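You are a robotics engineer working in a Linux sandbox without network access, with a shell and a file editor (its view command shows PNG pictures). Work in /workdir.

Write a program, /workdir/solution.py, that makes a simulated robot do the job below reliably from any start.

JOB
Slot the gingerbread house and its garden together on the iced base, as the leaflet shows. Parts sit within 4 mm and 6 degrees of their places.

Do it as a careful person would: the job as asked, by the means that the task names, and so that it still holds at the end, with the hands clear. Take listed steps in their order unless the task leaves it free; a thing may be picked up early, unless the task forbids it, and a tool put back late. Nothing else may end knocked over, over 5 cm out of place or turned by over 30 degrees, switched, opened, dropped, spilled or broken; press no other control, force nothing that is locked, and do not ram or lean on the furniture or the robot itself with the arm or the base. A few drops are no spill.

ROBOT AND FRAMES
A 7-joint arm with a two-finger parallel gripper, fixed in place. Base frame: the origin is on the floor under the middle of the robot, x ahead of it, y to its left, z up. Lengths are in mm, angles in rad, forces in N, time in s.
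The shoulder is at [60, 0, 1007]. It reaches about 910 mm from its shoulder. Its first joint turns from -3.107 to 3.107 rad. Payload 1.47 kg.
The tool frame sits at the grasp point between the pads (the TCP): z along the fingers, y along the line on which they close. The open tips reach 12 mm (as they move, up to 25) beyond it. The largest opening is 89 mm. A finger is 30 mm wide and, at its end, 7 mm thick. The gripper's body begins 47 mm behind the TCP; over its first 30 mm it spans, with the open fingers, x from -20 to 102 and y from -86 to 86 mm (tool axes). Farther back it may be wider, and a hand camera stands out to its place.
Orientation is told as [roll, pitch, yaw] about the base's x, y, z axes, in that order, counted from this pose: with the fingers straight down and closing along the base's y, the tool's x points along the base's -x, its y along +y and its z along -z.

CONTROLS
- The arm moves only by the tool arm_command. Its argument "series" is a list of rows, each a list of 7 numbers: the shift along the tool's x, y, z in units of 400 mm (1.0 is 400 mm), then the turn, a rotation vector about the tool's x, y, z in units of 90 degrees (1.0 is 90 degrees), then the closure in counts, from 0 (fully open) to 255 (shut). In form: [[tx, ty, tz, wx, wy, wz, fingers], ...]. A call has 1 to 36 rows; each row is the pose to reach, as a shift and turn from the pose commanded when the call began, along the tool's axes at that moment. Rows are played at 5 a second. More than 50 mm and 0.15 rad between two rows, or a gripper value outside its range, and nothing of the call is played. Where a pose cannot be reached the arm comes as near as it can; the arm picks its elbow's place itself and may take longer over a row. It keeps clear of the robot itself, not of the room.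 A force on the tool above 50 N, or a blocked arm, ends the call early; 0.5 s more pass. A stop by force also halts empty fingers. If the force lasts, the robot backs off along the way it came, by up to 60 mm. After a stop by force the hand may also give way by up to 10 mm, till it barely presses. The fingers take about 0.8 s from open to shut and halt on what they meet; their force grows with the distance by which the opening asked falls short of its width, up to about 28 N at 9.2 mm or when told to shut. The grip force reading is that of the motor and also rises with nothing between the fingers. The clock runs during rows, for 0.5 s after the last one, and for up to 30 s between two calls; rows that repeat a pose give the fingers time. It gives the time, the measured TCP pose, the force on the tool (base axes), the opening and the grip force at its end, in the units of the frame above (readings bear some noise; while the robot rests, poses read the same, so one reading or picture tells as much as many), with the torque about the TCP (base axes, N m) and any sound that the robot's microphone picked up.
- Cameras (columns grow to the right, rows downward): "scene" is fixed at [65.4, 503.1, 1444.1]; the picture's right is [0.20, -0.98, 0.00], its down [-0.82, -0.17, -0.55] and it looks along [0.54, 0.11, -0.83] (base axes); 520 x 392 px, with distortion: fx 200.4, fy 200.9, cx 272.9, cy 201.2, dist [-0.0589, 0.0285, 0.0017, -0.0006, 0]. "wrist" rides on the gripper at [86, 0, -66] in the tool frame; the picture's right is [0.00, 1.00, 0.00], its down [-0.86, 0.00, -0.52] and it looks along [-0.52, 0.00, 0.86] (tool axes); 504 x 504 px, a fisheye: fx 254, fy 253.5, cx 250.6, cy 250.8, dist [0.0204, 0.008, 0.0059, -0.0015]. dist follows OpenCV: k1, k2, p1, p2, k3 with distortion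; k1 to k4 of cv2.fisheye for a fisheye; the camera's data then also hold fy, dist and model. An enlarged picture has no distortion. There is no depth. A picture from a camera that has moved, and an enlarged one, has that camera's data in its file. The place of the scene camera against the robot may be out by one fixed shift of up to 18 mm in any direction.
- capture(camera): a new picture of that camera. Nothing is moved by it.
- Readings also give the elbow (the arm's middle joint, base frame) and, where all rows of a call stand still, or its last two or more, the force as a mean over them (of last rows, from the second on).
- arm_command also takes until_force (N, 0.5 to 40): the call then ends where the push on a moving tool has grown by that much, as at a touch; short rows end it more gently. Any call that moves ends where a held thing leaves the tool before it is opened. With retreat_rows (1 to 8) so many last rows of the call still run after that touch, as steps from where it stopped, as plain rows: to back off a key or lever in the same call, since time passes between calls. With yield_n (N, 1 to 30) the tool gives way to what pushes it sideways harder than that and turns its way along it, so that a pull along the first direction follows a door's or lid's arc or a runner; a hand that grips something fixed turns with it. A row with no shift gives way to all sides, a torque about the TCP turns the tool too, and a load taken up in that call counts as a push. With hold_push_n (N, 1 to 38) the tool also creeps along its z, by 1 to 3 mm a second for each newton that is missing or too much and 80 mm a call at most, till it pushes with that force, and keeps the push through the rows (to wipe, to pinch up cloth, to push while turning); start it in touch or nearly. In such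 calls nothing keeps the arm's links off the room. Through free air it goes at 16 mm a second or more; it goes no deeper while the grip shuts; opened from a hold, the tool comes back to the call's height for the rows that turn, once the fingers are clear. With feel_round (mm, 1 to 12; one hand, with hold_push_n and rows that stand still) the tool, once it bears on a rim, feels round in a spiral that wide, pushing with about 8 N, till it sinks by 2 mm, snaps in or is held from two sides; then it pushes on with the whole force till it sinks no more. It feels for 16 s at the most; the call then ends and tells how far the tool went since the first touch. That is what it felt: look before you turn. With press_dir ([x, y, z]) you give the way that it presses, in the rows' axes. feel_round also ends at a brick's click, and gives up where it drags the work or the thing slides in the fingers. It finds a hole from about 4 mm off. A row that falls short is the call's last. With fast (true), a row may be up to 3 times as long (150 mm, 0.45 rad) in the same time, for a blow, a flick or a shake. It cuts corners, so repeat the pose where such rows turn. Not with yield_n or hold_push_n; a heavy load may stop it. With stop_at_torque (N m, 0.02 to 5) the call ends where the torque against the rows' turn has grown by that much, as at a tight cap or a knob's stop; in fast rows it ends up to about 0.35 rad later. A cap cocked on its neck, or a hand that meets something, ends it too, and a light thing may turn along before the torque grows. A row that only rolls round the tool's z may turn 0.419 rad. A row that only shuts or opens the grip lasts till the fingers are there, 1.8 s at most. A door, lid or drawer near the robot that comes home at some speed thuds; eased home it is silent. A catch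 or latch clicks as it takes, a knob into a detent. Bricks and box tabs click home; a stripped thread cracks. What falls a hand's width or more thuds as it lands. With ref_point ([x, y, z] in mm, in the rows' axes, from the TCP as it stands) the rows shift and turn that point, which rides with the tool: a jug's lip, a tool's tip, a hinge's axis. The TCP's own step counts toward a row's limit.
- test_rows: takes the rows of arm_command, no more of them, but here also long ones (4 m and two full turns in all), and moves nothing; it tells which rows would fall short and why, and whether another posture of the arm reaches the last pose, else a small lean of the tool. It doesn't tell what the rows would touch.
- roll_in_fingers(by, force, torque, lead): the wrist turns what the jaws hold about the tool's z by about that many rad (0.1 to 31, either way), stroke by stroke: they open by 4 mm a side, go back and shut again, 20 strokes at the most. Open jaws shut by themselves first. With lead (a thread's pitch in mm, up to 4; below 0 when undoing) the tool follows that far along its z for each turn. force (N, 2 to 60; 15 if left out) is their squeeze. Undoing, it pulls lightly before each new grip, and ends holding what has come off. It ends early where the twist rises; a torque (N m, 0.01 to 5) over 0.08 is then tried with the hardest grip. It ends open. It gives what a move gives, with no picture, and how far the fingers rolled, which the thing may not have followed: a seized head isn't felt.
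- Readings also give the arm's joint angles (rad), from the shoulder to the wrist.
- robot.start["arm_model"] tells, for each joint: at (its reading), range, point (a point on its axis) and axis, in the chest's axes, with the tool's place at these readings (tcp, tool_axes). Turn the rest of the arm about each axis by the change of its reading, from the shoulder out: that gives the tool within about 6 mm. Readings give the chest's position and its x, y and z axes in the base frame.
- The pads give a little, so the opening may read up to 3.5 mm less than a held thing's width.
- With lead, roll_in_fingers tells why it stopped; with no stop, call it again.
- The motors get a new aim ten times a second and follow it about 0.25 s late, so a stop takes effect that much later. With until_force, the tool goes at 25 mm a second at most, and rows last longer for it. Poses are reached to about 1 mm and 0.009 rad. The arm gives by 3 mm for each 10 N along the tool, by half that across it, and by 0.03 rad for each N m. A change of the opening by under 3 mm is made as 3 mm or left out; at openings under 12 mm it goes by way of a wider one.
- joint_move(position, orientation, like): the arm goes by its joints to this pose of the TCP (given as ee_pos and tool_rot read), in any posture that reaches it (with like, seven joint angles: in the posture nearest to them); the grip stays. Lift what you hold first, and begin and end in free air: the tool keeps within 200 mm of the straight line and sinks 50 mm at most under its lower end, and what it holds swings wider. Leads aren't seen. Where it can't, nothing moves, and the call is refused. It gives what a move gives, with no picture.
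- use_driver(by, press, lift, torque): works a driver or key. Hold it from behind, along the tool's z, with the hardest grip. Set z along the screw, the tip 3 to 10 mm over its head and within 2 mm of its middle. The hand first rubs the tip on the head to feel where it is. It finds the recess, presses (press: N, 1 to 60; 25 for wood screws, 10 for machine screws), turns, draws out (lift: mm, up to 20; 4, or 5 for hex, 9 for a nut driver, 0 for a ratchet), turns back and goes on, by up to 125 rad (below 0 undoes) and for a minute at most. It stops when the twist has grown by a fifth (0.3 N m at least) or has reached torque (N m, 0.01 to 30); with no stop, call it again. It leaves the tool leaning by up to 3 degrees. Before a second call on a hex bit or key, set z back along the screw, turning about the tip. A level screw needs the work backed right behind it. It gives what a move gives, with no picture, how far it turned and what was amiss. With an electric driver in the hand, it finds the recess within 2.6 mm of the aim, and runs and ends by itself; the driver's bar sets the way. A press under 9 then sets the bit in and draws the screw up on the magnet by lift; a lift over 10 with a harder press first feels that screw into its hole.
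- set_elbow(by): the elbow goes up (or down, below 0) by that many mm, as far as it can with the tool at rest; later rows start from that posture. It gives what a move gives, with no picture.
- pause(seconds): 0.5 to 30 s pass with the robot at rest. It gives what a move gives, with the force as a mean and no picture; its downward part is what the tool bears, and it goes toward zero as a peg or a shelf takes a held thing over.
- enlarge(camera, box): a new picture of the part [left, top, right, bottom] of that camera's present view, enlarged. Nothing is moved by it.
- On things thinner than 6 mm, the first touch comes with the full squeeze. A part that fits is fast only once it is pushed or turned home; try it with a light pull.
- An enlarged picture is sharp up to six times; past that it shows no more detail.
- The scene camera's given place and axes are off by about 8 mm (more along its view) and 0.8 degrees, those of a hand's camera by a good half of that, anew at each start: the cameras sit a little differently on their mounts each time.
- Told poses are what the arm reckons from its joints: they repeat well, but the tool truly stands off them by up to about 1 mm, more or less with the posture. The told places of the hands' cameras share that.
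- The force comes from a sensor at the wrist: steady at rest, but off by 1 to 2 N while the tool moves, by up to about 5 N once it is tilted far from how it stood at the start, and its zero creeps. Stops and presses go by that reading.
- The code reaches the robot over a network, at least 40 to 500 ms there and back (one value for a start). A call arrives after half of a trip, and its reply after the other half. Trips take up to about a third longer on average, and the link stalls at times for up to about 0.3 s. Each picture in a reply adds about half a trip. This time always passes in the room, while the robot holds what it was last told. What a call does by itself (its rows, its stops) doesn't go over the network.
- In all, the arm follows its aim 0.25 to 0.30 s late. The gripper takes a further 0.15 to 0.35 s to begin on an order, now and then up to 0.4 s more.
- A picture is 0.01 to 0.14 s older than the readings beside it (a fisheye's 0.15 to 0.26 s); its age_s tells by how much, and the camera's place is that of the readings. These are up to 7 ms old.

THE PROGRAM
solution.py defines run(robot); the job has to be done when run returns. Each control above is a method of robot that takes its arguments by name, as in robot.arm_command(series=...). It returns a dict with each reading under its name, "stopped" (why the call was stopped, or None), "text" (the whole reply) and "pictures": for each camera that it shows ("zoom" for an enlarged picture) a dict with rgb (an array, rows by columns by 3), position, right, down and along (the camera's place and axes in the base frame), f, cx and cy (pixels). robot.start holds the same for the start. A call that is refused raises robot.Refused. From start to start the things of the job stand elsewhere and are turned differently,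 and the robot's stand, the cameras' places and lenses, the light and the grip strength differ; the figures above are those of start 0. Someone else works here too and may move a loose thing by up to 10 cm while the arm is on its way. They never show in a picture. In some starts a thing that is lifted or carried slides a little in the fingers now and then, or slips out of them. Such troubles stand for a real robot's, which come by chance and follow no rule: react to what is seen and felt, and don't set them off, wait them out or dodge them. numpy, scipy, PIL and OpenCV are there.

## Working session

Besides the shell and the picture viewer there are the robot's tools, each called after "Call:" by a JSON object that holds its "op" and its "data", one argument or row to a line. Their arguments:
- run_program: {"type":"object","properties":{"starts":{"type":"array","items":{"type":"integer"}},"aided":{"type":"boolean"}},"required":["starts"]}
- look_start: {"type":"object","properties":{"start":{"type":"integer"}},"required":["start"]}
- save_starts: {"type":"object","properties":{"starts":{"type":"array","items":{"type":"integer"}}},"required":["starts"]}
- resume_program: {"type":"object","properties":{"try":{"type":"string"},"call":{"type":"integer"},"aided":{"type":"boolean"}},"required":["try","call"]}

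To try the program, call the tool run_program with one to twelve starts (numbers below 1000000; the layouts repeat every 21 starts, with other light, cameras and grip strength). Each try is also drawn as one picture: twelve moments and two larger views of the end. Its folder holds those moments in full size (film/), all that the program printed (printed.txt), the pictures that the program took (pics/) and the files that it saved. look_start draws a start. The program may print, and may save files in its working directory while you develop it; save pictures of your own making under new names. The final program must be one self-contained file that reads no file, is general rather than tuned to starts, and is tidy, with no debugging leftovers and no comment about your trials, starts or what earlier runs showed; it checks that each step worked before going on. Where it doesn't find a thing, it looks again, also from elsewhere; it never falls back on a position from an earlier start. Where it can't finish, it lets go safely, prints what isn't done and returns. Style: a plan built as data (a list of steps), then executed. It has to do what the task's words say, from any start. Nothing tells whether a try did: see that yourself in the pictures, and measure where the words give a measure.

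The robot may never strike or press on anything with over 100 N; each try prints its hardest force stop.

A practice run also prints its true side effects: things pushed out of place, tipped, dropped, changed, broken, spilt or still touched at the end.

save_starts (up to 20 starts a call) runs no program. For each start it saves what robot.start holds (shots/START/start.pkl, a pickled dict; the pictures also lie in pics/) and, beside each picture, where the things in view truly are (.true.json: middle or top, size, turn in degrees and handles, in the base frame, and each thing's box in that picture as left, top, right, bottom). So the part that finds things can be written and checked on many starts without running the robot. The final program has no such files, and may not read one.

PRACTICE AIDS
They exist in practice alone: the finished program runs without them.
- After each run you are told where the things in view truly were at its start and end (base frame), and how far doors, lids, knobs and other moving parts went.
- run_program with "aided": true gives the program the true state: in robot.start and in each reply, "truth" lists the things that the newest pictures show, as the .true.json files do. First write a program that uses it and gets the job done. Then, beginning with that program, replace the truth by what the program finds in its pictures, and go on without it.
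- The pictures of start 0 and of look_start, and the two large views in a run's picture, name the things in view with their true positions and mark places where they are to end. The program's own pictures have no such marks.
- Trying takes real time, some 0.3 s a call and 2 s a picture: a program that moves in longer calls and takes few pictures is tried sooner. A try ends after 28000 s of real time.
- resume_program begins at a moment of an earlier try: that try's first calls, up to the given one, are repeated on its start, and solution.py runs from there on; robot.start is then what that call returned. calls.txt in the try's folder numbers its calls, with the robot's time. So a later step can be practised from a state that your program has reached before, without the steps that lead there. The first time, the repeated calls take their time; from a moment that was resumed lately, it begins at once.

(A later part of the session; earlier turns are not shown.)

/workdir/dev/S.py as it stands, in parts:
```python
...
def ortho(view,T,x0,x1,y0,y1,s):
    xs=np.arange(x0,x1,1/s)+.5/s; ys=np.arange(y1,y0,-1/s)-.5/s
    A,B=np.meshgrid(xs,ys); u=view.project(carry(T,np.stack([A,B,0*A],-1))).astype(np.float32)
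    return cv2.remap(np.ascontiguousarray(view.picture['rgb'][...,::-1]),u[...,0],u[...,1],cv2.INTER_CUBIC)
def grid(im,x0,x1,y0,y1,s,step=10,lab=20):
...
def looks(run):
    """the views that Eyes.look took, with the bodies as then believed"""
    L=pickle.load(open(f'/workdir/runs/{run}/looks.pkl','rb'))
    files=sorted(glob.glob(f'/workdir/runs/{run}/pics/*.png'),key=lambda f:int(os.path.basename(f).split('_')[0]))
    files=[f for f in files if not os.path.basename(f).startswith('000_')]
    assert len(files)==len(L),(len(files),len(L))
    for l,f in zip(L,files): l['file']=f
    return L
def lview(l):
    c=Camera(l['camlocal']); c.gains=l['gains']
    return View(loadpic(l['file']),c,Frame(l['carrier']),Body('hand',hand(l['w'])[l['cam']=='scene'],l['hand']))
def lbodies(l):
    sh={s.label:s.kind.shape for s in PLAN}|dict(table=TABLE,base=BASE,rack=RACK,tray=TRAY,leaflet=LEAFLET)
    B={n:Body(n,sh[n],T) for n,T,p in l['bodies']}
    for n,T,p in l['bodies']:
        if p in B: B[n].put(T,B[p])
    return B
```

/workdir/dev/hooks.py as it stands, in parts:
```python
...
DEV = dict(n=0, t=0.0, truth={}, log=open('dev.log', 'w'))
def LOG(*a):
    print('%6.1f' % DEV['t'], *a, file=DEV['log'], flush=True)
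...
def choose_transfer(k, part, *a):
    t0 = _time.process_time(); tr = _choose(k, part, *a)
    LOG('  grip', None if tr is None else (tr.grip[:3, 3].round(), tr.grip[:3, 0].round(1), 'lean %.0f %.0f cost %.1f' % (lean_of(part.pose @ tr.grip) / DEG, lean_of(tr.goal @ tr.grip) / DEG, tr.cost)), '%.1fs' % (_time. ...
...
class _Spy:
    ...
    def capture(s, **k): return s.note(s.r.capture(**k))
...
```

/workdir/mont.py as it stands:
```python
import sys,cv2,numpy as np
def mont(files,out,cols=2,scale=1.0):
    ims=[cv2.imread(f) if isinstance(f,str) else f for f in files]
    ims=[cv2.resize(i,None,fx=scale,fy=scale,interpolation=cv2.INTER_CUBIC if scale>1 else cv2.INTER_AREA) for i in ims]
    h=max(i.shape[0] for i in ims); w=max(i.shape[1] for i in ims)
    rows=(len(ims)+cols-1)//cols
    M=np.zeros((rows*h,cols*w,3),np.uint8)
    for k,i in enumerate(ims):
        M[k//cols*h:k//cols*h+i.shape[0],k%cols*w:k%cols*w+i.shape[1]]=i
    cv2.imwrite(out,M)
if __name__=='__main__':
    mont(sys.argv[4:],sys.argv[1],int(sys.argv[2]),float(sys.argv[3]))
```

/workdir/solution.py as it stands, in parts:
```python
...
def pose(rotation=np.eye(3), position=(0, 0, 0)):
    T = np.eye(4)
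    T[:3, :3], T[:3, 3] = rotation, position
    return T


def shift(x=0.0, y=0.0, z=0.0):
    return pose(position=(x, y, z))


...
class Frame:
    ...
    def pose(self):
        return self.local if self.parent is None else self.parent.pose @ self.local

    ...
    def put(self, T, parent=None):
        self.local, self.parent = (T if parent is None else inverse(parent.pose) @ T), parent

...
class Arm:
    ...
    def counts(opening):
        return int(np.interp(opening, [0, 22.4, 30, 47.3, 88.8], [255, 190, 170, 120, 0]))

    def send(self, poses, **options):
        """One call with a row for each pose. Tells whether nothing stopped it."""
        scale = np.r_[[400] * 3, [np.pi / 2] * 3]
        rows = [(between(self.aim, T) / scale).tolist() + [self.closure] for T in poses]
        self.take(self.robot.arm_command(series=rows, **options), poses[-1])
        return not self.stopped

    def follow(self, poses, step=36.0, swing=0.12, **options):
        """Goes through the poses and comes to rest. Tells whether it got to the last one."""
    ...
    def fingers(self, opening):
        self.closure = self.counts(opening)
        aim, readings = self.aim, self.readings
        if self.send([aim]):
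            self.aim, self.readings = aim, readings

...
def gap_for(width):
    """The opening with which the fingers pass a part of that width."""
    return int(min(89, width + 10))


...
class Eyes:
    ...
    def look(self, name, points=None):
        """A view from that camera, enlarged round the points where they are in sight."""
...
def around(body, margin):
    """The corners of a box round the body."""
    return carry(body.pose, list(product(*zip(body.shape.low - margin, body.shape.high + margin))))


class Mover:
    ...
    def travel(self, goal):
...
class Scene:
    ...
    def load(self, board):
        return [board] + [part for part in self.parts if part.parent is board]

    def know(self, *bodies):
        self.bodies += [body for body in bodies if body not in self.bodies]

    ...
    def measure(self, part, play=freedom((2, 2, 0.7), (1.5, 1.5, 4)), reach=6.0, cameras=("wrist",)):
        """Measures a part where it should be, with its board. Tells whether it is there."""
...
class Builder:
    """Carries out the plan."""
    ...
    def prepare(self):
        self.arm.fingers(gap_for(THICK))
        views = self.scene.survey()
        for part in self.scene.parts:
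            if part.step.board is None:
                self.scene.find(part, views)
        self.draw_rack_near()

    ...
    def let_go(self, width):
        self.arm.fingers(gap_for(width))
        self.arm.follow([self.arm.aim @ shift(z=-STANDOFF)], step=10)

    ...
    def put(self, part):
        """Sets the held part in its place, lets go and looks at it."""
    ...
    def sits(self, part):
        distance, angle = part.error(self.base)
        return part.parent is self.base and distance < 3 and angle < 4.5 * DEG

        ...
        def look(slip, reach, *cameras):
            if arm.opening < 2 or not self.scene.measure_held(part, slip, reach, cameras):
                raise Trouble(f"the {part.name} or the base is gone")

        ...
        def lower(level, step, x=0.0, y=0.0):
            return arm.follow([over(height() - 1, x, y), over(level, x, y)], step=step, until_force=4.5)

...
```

View /workdir/v/a.png

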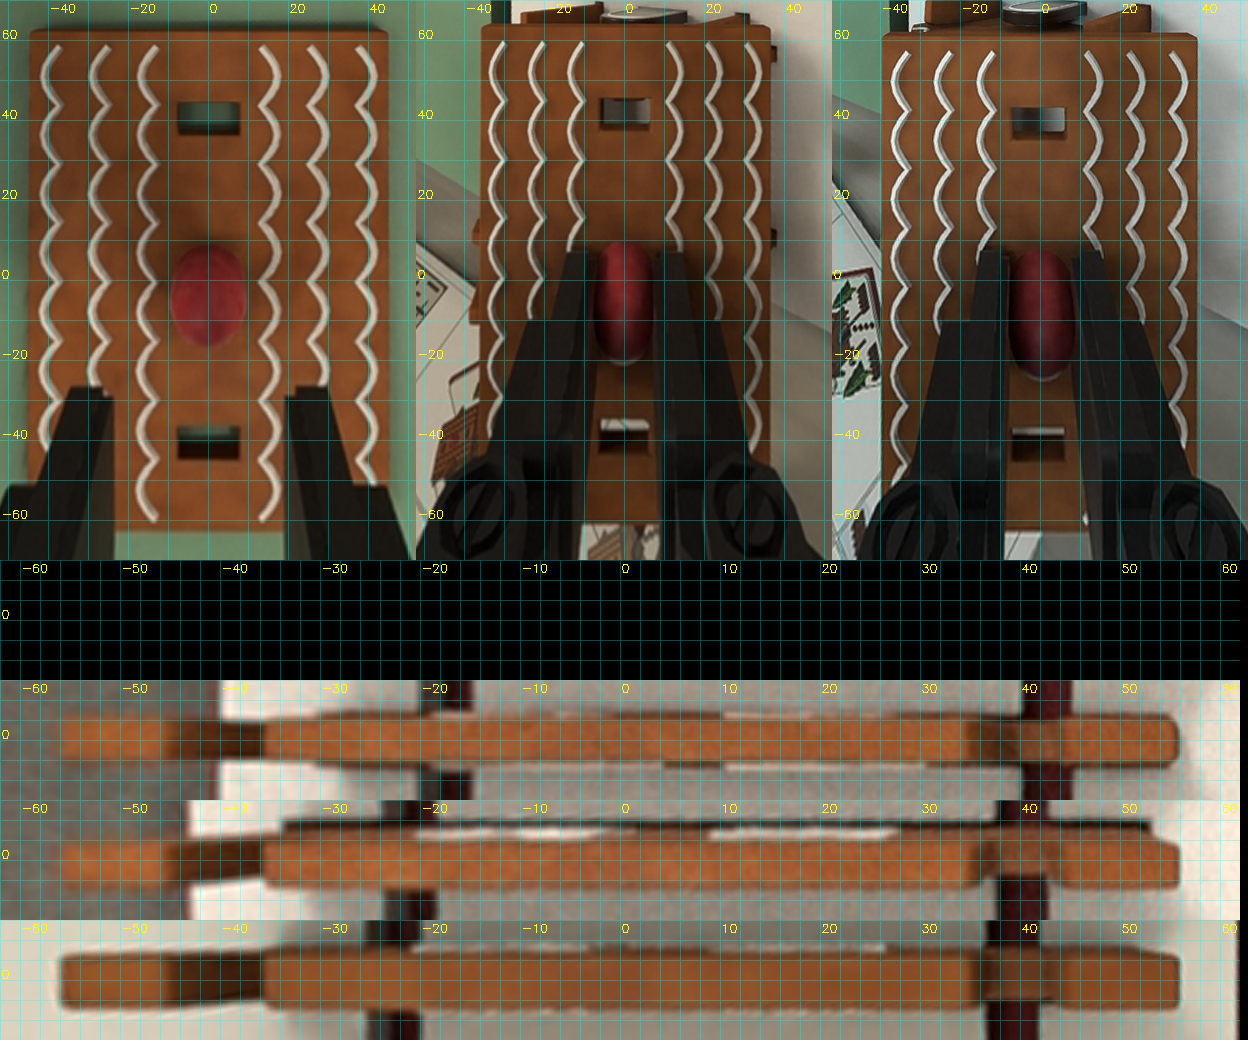

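```bash
cd /workdir; cat build.sh; ls shots; cat > dev/mkresume.py <<'E'
"""mkresume.py RUN t [RUN t ...]: writes dev/_state.py with the believed state at the first look after time t; prints the call to resume from"""
exec(open('/workdir/dev/S.py').read())
import base64
run,t=sys.argv[1],float(sys.argv[2])
start=run.split('start')[1]
if os.path.exists(f'/workdir/runs/{run}/states.pkl'):
    S=min(pickle.load(open(f'/workdir/runs/{run}/states.pkl','rb')),key=lambda s:abs(s['t']-t))
else:
    L=looks(run); k=max(k for k,l in enumerate(L) if l['t']<=t+0.05)
    s0=pickle.load(open(f'/workdir/shots/{start}/start.pkl','rb'))
    cams={l['cam']:(l['camlocal'],l['gains']) for l in L[:k+2]}
    calls=[l.split() for l in open(f'/workdir/runs/{run}/calls.txt')]
    S=dict(t=t,bodies=L[k+1]['bodies'],cams=cams,start={k:s0[k] for k in ('arm_model','chest axes','chest position')},call=max(int(c[0]) for c in calls if float(c[1])<=t+0.05))
open('/workdir/dev/_state.py','w').write('import pickle, base64\nSTATE = pickle.loads(base64.b64decode(%r))\n'%base64.b64encode(pickle.dumps(S)))
print('resume at call',S['call'],'t',S['t'])
E
cat >> dev/hooks.py <<'E'

# ---- resuming ----
DEV['calls'] = 0; DEV['states'] = []
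class _Robot:
    def __init__(s, r):
        s._r, s.start, s.Refused = r, dict(r.start), r.Refused
        if 'STATE' in globals():
            s.start.update(STATE['start']); DEV['calls'] = STATE['call']
            s.start['pictures'] = {k: s.capture(camera=k)['pictures'][k] for k in ('scene', 'wrist')}
    def __getattr__(s, name):
        f = getattr(s._r, name)
        def g(**k):
            DEV['calls'] += 1; r = f(**k)
            if 'sound' in r['text'].lower() or 'hear' in r['text'].lower(): LOG('  SOUND', [l for l in r['text'].split('\n') if 'sound' in l.lower() or 'hear' in l.lower()])
            return r
        return g
_run2 = run
def run(robot): _run2(_Robot(robot))
def _dump(B):
    s = B.arm.robot.start
    DEV['states'].append(dict(t=DEV['t'], call=DEV['calls'], start={k: s[k] for k in ('arm_model', 'chest axes', 'chest position')},
        cams={k: (c.local, c.gains) for k, c in B.scene.eyes.cameras.items()},
        bodies=[(b.name, b.pose, getattr(b.parent, 'name', None)) for b in B.scene.bodies]))
    pickle.dump(DEV['states'], open('states.pkl', 'wb'))
_move3 = Builder.achieve
def _move4(self, part, *a):
    if not self.sits(part): _dump(self)
    return _move3(self, part, *a)
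Builder.achieve = _move4
def _restore(self):
    sc = self.scene; named = {b.name: b for b in sc.parts + list(sc.boards.values()) + [sc.table, sc.leaflet]}
    for k, (T, g) in STATE['cams'].items(): sc.eyes.cameras[k].local, sc.eyes.cameras[k].gains = T, g
    for n, T, p in STATE['bodies']: named[n].put(T)
    for n, T, p in STATE['bodies']:
        named[n].put(T, named.get(p)); sc.know(named[n])
if 'STATE' in globals(): Builder.prepare = _restore
E
cat > dev/x11.py <<'E'

def _exp(self):
    self.prepare(); arm = self.arm; sc = self.scene
    def close(c, wait=5):
        arm.closure = c; aim = arm.aim; arm.send([aim] * wait); arm.aim = aim
        r = DEV['reply']; return r['gripper_width'], r['grip_force']
    for c in (200, 236, 200, 238, 200, 239, 200, 240, 200, 241, 200, 242, 150, 202, 150, 204, 150, 206, 150, 208, 150, 165, 100, 175):
        w = close(c, 2)
        if c not in (200, 150, 100): LOG('free', c, w)
    for name, cs in (('left side wall', (236, 237, 238, 239, 240, 241, 242, 244)), ('left roof panel', (201, 202, 203, 204, 205, 206, 207)),
                     ('left dark tree half', (238, 239, 240, 242, 255)), ('chimney', None), ('snowman', (186, 188, 190, 192, 194))):
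        part = next(p for p in sc.parts if p.name == name)
        try:
            tr = choose_transfer(self.kinematics, part, [part.pose], 0, sc.bodies)
            LOG('PART', name, tr.width)
            if cs is None: c0 = arm.counts(tr.width); cs = range(c0 - 2, c0 + 9, 2)
            arm.fingers(gap_for(tr.width))
            for back in (100, 45):
                self.mover.travel(part.pose @ tr.grip @ shift(z=-back)); sc.measure(part)
            T = shift(z=2.5) @ part.pose @ tr.grip
            arm.follow([T], step=4.5, until_force=7)
            for c in cs:
                arm.send([arm.aim] * 3); f0 = np.array(DEV['reply']['ft_force'])
                w = close(c); w2 = close(c, 20); f1 = np.array(DEV['reply']['ft_force'])
                sc.eyes.look('wrist', around(part, 10))
                fs = []
                for dz in (2, 4):
                    arm.send([shift(z=-dz) @ T] * 4); fs.append(np.array(DEV['reply']['ft_force']) - f0)
                    if fs[-1][2] > 14: break
                LOG('count', c, w, w2, f1 - f0, 'push', *fs, 'z', arm.pose[2, 3] - T[2, 3], 'call', DEV['calls'])
                arm.fingers(gap_for(tr.width)); arm.send([T] * 3)
            sc.eyes.look('wrist', around(part, 10))
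            self.let_go(tr.width)
        except Trouble: pass
Builder.build = _exp
E
python3 dev/mkresume.py 016_start2 101.5 && ./build.sh dev/_state.py dev/hooks.py dev/x11.py && python3 -m py_compile solution.py
```

```text
#!/bin/bash
# build.sh [extra files appended]
cat /workdir/src/[0-9]*.py "$@" > /workdir/solution.py
0
1
10
2
3
4
5
6
7
8
9
resume at call 44 t 101.5
```

Call:
{"op": "resume_program", "data": {
  "try": "016_start2",
  "call": 44,
  "aided": true
}}

```text
start 2: the program ran to its end; ended at 574 s after 276 calls; force stops 0; side effects: none; picture: runs/017_start2/film.png
truly, at the start (base frame, mm): iced house base middle [410.0, 432.0, 750.0], turned 137.0 degrees; gingerbread side wall middle [157.0, 773.0, 780.0], turned -48.0 degrees; gingerbread gable middle [202.0, 814.0, 803.0], turned -48.0 degrees; dark tree half middle [90.0, 758.0, 782.0], turned -48.0 degrees; light tree half middle [180.0, 659.0, 787.0], turned -48.0 degrees; gingerbread fence middle [68.0, 693.0, 767.0], turned -48.0 degrees; gingerbread roof panel middle [605.0, 274.0, 772.0], turned -45.0 degrees; candy cane middle [510.0, 209.0, 782.0], turned -45.0 degrees; gingerbread side wall middle [246.0, 675.0, 780.0], turned -48.0 degrees; gingerbread gable middle [290.0, 716.0, 803.0], turned -48.0 degrees; dark tree half middle [134.0, 709.0, 782.0], turned -48.0 degrees; light tree half middle [224.0, 610.0, 787.0], turned -48.0 degrees; gingerbread fence middle [157.0, 595.0, 767.0], turned -48.0 degrees; gingerbread roof panel middle [696.0, 184.0, 772.0], turned -45.0 degrees; candy cane middle [552.0, 167.0, 782.0], turned -45.0 degrees; chocolate door middle [72.0, 607.0, 773.0], turned -48.0 degrees
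truly, at the end (base frame, mm): iced house base middle [410.0, 432.0, 750.0], turned 137.0 degrees; gingerbread side wall middle [153.0, 741.0, 780.0], turned -58.0 degrees; gingerbread gable middle [204.0, 774.0, 803.0], turned -58.0 degrees; dark tree half middle [85.0, 738.0, 782.0], turned -58.0 degrees; light tree half middle [156.0, 625.0, 787.0], turned -58.0 degrees; gingerbread fence middle [52.0, 677.0, 767.0], turned -58.0 degrees; gingerbread roof panel middle [600.0, 275.0, 772.0], turned -49.0 degrees; candy cane middle [510.0, 209.0, 782.0], turned -45.0 degrees; gingerbread side wall middle [223.0, 630.0, 780.0], turned -57.0 degrees; gingerbread gable middle [269.0, 659.0, 803.0], turned -58.0 degrees; dark tree half middle [119.0, 683.0, 782.0], turned -59.0 degrees; light tree half middle [192.0, 569.0, 787.0], turned -57.0 degrees; gingerbread fence middle [123.0, 565.0, 767.0], turned -59.0 degrees; gingerbread roof panel middle [696.0, 184.0, 772.0], turned -45.0 degrees; candy cane middle [552.0, 167.0, 782.0], turned -45.0 degrees; chocolate door middle [41.0, 592.0, 773.0], turned -58.0 degrees
EXC AttributeError("'NoneType' object has no attribute 'width'")
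```

```bash
cd /workdir; grep -E "free|PART|count|TROUBLE|grip|SOUND|STOP" runs/017_start2/dev.log | cut -c1-200
```

```text
 104.6 free 236 (5.9, 0.0)
 107.5 free 238 (5.9, 0.1)
 110.7 free 239 (5.9, 0.0)
 113.9 free 240 (5.9, 0.0)
 116.8 free 241 (4.0, 0.0)
 120.1 free 242 (3.5, 0.0)
 123.3 free 202 (18.7, 0.1)
 126.4 free 204 (17.6, 0.0)
 129.3 free 206 (16.7, 0.1)
 132.3 free 208 (16.7, 0.1)
 135.0 free 165 (31.7, 0.1)
 138.1 free 175 (27.5, 0.1)
 138.1   grip (array([22.,  0., 66.]), array([-1. ,  0. ,  0.2]), 'lean 10 10 cost 2.5') 2.8s
 138.1 PART left side wall 6.0
 167.9 count 236 (7.7, 0.1) (7.7, 0.0) [-0.1  0.  -0.1] push [-0.4  0.   0.1] [-0.2  0.  -0.1] z -3.9763432818433557 call 84
 181.5 count 237 (7.3, 0.1) (7.3, 0.0) [-0.1  0.1 -0.2] push [ 0.3  0.1 -0.1] [ 0.3  0.1 -0.2] z -3.0763432818432648 call 92
 195.5 count 238 (6.4, 0.1) (6.4, 0.1) [0.  0.1 0.2] push [0.  0.2 0.2] [0.  0.  0.2] z -4.27634328184331 call 100
 209.3 count 239 (5.9, 1.9) (5.9, 2.5) [0.1 0.  0.1] push [0.  0.3 2.1] [0.  0.  1.8] z -4.076343281843265 call 108
 223.5 count 240 (5.9, 0.8) (5.9, 0.0) [-0.1  0.   0.1] push [-0.1 -0.1  0. ] [-0.2  0.2  0.1] z -4.076343281843265 call 116
 237.4 count 241 (5.9, 4.7) (5.9, 4.7) [ 0.2  0.2 -0.1] push [ 0.  -1.   3.1] [ 0.3 -0.1  4.6] z -2.4763432818433557 call 124
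 251.6 count 242 (5.5, 5.2) (5.5, 5.2) [ 0.   0.1 -0.1] push [ 0.4 -0.4 -0.1] [ 1.9 -1.6  2.6] z -2.7763432818433103 call 132
 265.5 count 244 (5.5, 5.2) (5.5, 5.5) [ 0.2 -0.1  0. ] push [ 0.1 -1.1  3.1] [-0.1 -1.   4.9] z -0.876343281843333 call 140
 271.6   grip (array([ 0., -5., 33.]), array([0., 1., 0.]), 'lean 0 0 cost 6.3') 1.7s
 271.6 PART left roof panel 18.0
 296.8 count 201 (18.7, 0.0) (18.7, 0.1) [0.1 0.  0. ] push [ 0.  -0.1  0.1] [0.3 0.  2.5] z -3.2761464318131175 call 158
 311.1 count 202 (18.7, 0.2) (18.7, 0.3) [-0.2  0.1 -0.1] push [-0.1  0.1  0.1] [-0.2  0.1  2.7] z -3.2761464318131175 call 166
 324.9 count 203 (18.0, 0.3) (18.0, 0.1) [-0.1  0.1  0.1] push [0.  0.1 0.1] [0.1 0.2 1.8] z -3.2761464318131175 call 174
 338.5 count 204 (18.0, 0.4) (18.0, 0.1) [0.  0.  0.1] push [ 0.2 -0.2  0. ] [0.3 0.5 1.9] z -3.1761464318130948 call 182
 352.7 count 205 (17.6, 1.9) (17.6, 1.6) [0.1 0.1 0.3] push [0.5 0.1 1.4] [-0.6 -0.7  2.6] z -3.3761464318131402 call 190
 366.3 count 206 (17.6, 1.6) (17.6, 1.6) [-0.1 -0.1  0.1] push [0.8 0.  1.9] [-0.8 -0.8  2.7] z -3.2761464318131175 call 198
 379.9 count 207 (17.6, 2.5) (17.6, 2.3) [0.  0.  0.1] push [0.5 0.4 1.1] [-0.3  0.2  2.7] z -3.1761464318130948 call 206
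 385.6   grip (array([ 0.,  0., 42.]), array([-1.,  0.,  0.]), 'lean 0 0 cost 0.1') 1.1s
 385.6 PART left dark tree half 6.0
 412.6 count 238 (6.8, 0.0) (6.8, 0.0) [0.  0.1 0. ] push [0.9 0.5 0.1] [0.8 0.1 3.9] z -1.3687677612373363 call 225
 426.6 count 239 (5.9, 0.3) (5.9, 0.5) [ 0.6  0.3 -0.1] push [ 0.6  0.3 -0.3] [0.4 0.4 0.3] z -3.8687677612373363 call 233
 440.5 count 240 (5.3, 4.5) (5.3, 3.9) [ 0.8  0.5 -0.1] push [ 0.3 -0.9  2.6] [0.1 0.6 3.8] z -3.3687677612373363 call 241
 454.3 count 242 (5.3, 5.0) (5.3, 4.8) [ 0.7  0.3 -0.2] push [ 2.4 -1.1  0.1] [ 0.8 -1.1  1.6] z -2.668767761237291 call 249
 468.1 count 255 (4.4, 26.3) (4.4, 26.6) [0.  0.  0.1] push [-0.2 -0.7  2.7] [ 0.6 -3.8  6.3] z -0.2687677612373136 call 257
 474.2   grip (array([ 0.,  0., 34.]), array([0., 1., 0.]), 'lean 0 0 cost 0.2') 0.5s
 474.2 PART chimney 31.6
 499.4 count 163 (31.9, 0.0) (31.9, 0.0) [0.  0.1 0. ] push [0.1 0.2 0.2] [0.2 0.2 0.3] z -3.842281442615217 call 275
 513.2 count 165 (31.2, 0.4) (31.2, 0.2) [ 0.  -0.1  0. ] push [ 0.2 -0.2  0.6] [ 0.1 -0.1  0.6] z -4.142281442615285 call 283
 526.8 count 167 (30.8, 2.2) (30.8, 1.4) [-0.2 -0.1  0.2] push [0.2 0.6 1.2] [-0.5  0.2  0.7] z -4.042281442615263 call 291
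 540.7 count 169 (30.8, 2.5) (30.8, 2.0) [0.1 0.  0.3] push [-0.1 -0.1  1.9] [ 0.1 -0.4  2. ] z -3.6422814426152854 call 299
 554.4 count 171 (30.8, 2.7) (30.8, 2.4) [ 0.  -0.1  0.3] push [0.1 0.  2.3] [0.  0.1 2.4] z -3.1422814426152854 call 307
 568.2 count 173 (30.4, 4.7) (30.4, 4.4) [0.  0.1 0.2] push [0.1 0.9 3.1] [-0.5  0.9  4.1] z -2.44228144261524 call 315
 574.4   grip None 4.0s
    LOG('PART', name, tr.width)
```

```bash
cd /workdir; cat > /tmp/r.py <<'E'
exec(open('dev/S.py').read())
run='017_start2'
L=pickle.load(open(f'runs/{run}/looks.pkl','rb'))
files=sorted(glob.glob(f'runs/{run}/pics/*.png'),key=lambda f:int(os.path.basename(f).split('_')[0]))
print(len(L),len(files),files[:5])
for l,f in zip(L,files[-len(L):]): l['file']=f
print([round(l['t']) for l in L])
ims=[]
for name,ts,z,box in (('left roof panel',(293,349,376,383),6,(-52,52,20,70,3)),('chimney',(495,537,564,571),40.5,(-26,26,-22,22,6))):
    row=[]
    for t in ts:
        l=min(L,key=lambda l:abs(l['t']-t)); v=lview(l); r=lbodies(l)[name]
        row.append(grid(ortho(v,r.pose@shift(0,0,z),*box),*box,10,20))
    ims.append(np.hstack(row))
l=min(L,key=lambda l:abs(l['t']-564)); k=[i for i,x in enumerate(L) if x is l][0]
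ims.append(np.hstack([cv2.resize(cv2.imread(L[j]['file']),(416,416)) for j in (k-7,k-6,k)]))
cv2.imwrite('v/a.png',np.vstack(ims))
E
python3 /tmp/r.py; sed -n '/PART chimney/,$p' runs/017_start2/dev.log | grep -v count | head -12 | cut -c1-150
```

```text
38 40 ['runs/017_start2/pics/060_scene.png', 'runs/017_start2/pics/061_wrist.png', 'runs/017_start2/pics/095_zoom.png', 'runs/017_start2/pics/099_zoom.png', 'runs/017_start2/pics/105_zoom.png']
[150, 153, 165, 178, 192, 206, 220, 234, 248, 262, 268, 280, 282, 294, 308, 322, 335, 349, 363, 377, 382, 394, 397, 409, 423, 437, 451, 465, 471, 483, 485, 496, 510, 524, 538, 551, 565, 571]
 474.2 PART chimney 31.6
 475.9   route [-0.  0. 70.] [0. 0. 0.] 0.2s
 482.7   fit007 0.2s tray 54/0.97 chimney 142/0.82 right_candy_cane 65/0.66
 482.7         chimney [-1.63  1.17 -0.76  1.21  0.03 -0.  ] 
 482.7         tray [ 1.55  0.   -0.7   0.02 -0.04 -0.06] 
 482.7   measured True 
 484.6   fit008 0.3s tray 46/0.98 chimney 166/0.96 right_candy_cane 156/0.40
 484.6         chimney [ 0.17 -0.42 -0.35 -1.4  -0.25  0.15] 
 484.6         tray [ 0.05 -0.42 -0.51 -0.11 -0.02 -0.04] 
 484.6   measured True 
 488.2   guarded True None [-0.3, 0.2, 0.1]
 574.4   grip None 4.0s
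```

View /workdir/v/a.png

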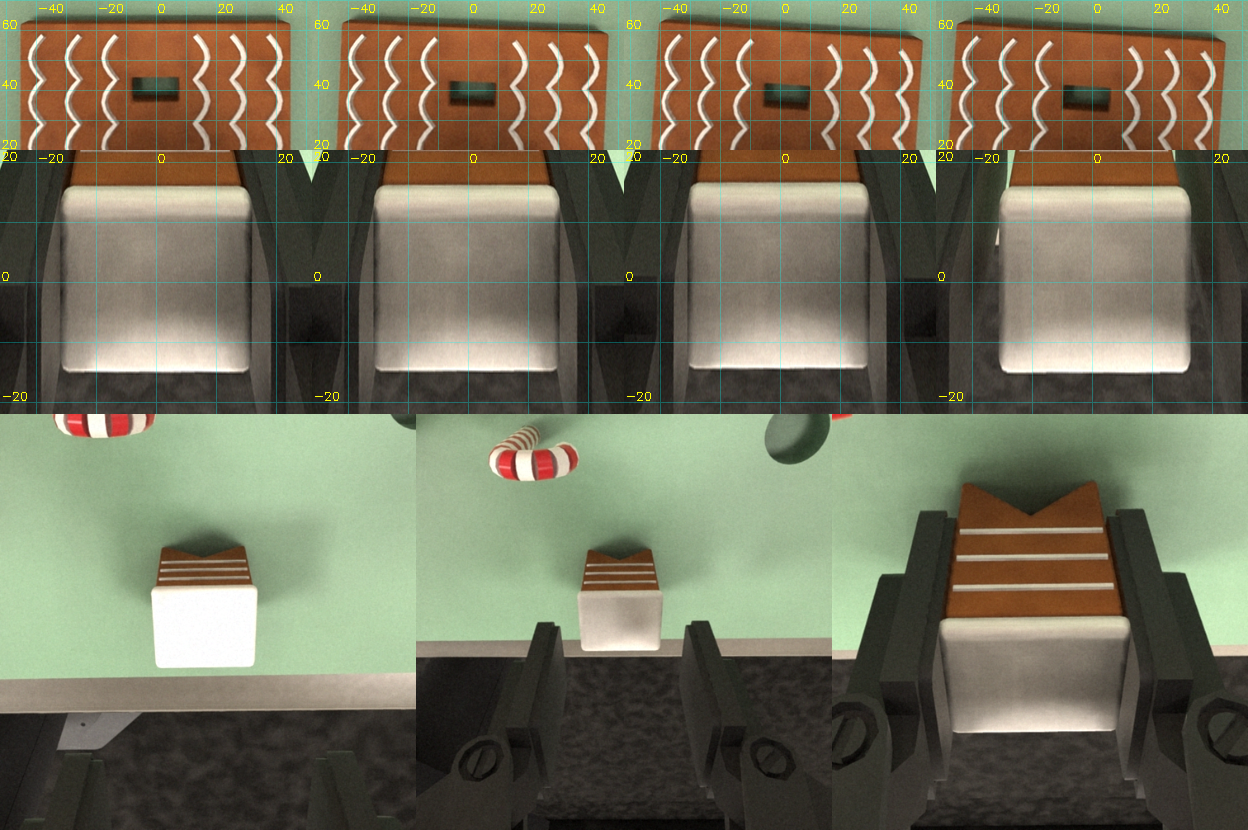

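```bash
cd /workdir; for r in runs/01[456]_*; do echo $r $(grep -m1 " nose " $r/dev.log | cut -c1-90); done; echo; sed -n '/^ 456.9 MOVE/,/^ 530/p' runs/016_start0/dev.log | grep -v '^ *[0-9.]* \{8\}' | cut -c1-210 | head -30; echo; awk '$1>=372 && $1<=383' runs/016_start2/dev.log | cut -c1-260 | head -12
```

```text
runs/014_start0
runs/014_start2 73.0 nose True [750.88 93.01 758.75] [ 0.77 -0.61 -0.19] -100.1
runs/014_start3
runs/014_start4
runs/014_start5 254.7 nose True [ 554.04 -371.62 741.32] [-0.01 0.02 1. ] -163.5
runs/014_start8
runs/015_start2 66.4 nose True [750.68 92.9 758.14] [ 0.77 -0.62 -0.14] -83.7
runs/015_start4 67.9 nose True [ 577.01 -404.79 740.88] [0.01 0. 1. ] 56.9
runs/015_start5 68.9 nose True [ 554.18 -370.38 741.57] [ 0. -0. 1.] -163.5
runs/015_start8 66.2 nose True [ 593.27 -104.64 740.6 ] [0.01 0.01 1. ] 164.9
runs/016_start0 78.8 nose True [818.12 79.26 740.63] [0.01 0. 1. ] -172.5
runs/016_start2 67.9 nose True [750.83 92.15 759.3 ] [ 0.77 -0.62 -0.14] -75.9
runs/016_start4 65.3 nose True [ 577.65 -404.49 738.87] [0.02 0.02 1. ] 58.5
runs/016_start5 65.0 nose True [ 553.37 -371.22 740.88] [ 0.01 -0. 1. ] -165.1

 456.9 MOVE snowman
 456.9   grip (array([ 7.,  4., 74.]), array([ 0.8,  0.5, -0.3]), 'lean 19 20 cost 9.2') 4.0s
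 463.7   route [0. 0. 0.] [0. 0. 0.] 0.1s
 471.5   fit056 0.1s snowman 174/0.87
 471.5   measured True 
 473.6   elbow [ 0.38  0.84 -0.61  1.15  0.76  1.08  2.17] [ 0.13  0.76 -0.18  1.18  0.4   0.97  2.32] 2.1s
 475.2   fit057 0.1s snowman 193/0.89
 475.2   measured True 
 479.2   guarded True None [-0.2, -0.3, -0.3]
 480.8   SHORT [-1.31 -0.75 -2.72  0.19 -0.06 -0.27] [ 0.13  1.01 -0.15  1.03  0.42  0.84  2.3 ] urn about the tool's z of: [0.873, -5.934] chest position: [-0.3, -0.0, 1006.9] chest axes: [[1.0, 0.0, 0.0001], 
 480.8   closed 15.1 joints [ 0.13  1.01 -0.15  1.03  0.42  0.84  2.3 ]
 482.5   STOP stopped in row 5: the held thing left the tool; the commanded pose is  [-0.1, 0.1, -0.2] w 0.0
 482.5 TROUBLE the snowman didn't come up
 483.9   route [ 0.  0. 35.] [0. 0. 0.] 0.1s
 494.6   jump True [ 1.48 -0.61  0.03  2.33  0.03  0.98 -0.02]
 497.7   jump True [ 0.12 -0.61  0.    2.33  0.    0.98 -0.  ]
 497.7   hunches [[830.0, 76.0, 769.0], [734.0, -192.0, 769.0], [78.0, 924.0, 769.0], [-138.0, 708.0, 769.0], [978.0, 24.0, 769.0], [-258.0, 792.0, 769.0]]
 497.7   route [0. 0. 0.] [ 0. -0.  0.] 0.1s
 501.9   route [0. 0. 0.] [0. 0. 0.] 0.1s
 506.4   fit058 0.1s snowman 316/0.88
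 506.4   fit059 0.1s snowman 126/0.37
 506.4   fit060 0.1s snowman 58/0.16
 506.4   fit061 0.1s snowman 25/0.08
 506.4   fit062 0.1s snowman 55/0.15
 506.4   fit063 0.1s snowman 21/0.07
 506.4   fit064 0.1s snowman 98/0.26
 506.4   fit065 0.1s snowman 61/0.17
 506.4   nose True [819.88  78.75 740.81] [0.   0.01 1.  ] -178.3
 506.4   grip (array([ 7.,  4., 74.]), array([ 0.8,  0.5, -0.3]), 'lean 20 20 cost 9.0') 0.1s
 509.4   route [0. 0. 0.] [0. 0. 0.] 0.1s

 375.5   hunches [[-306.0, 820.0, 768.0], [698.0, -160.0, 768.0], [-182.0, 712.0, 768.0], [746.0, -136.0, 768.0], [802.0, -284.0, 768.0], [798.0, -204.0, 768.0]]
 375.5   route [0. 0. 0.] [0. 0. 0.] 0.1s
 378.0   SHORT [-117.7    -7.89 -165.24    0.21   -0.28   -0.76] [ 2.41 -0.04 -0.39  2.08 -0.03  0.67  0.02] llow a turn about the tool's z of: [1.396, -2.967] chest position: [0.0, -0.1, 1007.1] chest axes: [[1.0, 0.0, 0.0], [0.0, 1.0, 0.0], [0.0, 0.0, 1.0]]
 378.0   route [ 0. -0.  0.] [0. 0. 0.] 0.1s
 379.0   SHORT [-158.16  -10.15 -221.79    0.37   -0.19   -1.04] [ 2.41 -0.04 -0.39  2.08 -0.03  0.67  0.02] llow a turn about the tool's z of: [1.396, -2.967] chest position: [0.0, -0.1, 1007.1] chest axes: [[1.0, 0.0, 0.0], [0.0, 1.0, 0.0], [0.0, 0.0, 1.0]]
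 379.0 TROUBLE the arm didn't get through
 379.0   route [ 0. -0.  0.] [0. 0. 0.] 0.1s
 379.9   SHORT [-115.48 -124.87 -221.86    0.41   -0.07   33.96] [ 2.41 -0.04 -0.39  2.08 -0.03  0.67  0.02] llow a turn about the tool's z of: [1.396, -2.967] chest position: [0.0, -0.1, 1007.1] chest axes: [[1.0, 0.0, 0.0], [0.0, 1.0, 0.0], [0.0, 0.0, 1.0]]
 379.9   route [ 0. -0.  0.] [0. 0. 0.] 0.1s
 380.9   SHORT [-115.56 -124.81 -221.88    0.41   -0.07   33.96] [ 2.41 -0.04 -0.39  2.08 -0.03  0.67  0.02] llow a turn about the tool's z of: [1.396, -2.967] chest position: [0.0, -0.1, 1007.1] chest axes: [[1.0, 0.0, 0.0], [0.0, 1.0, 0.0], [0.0, 0.0, 1.0]]
 380.9 TROUBLE the arm didn't get through
 380.9   route [ 0. -0.  0.] [-0.  0.  0.] 0.1s
```

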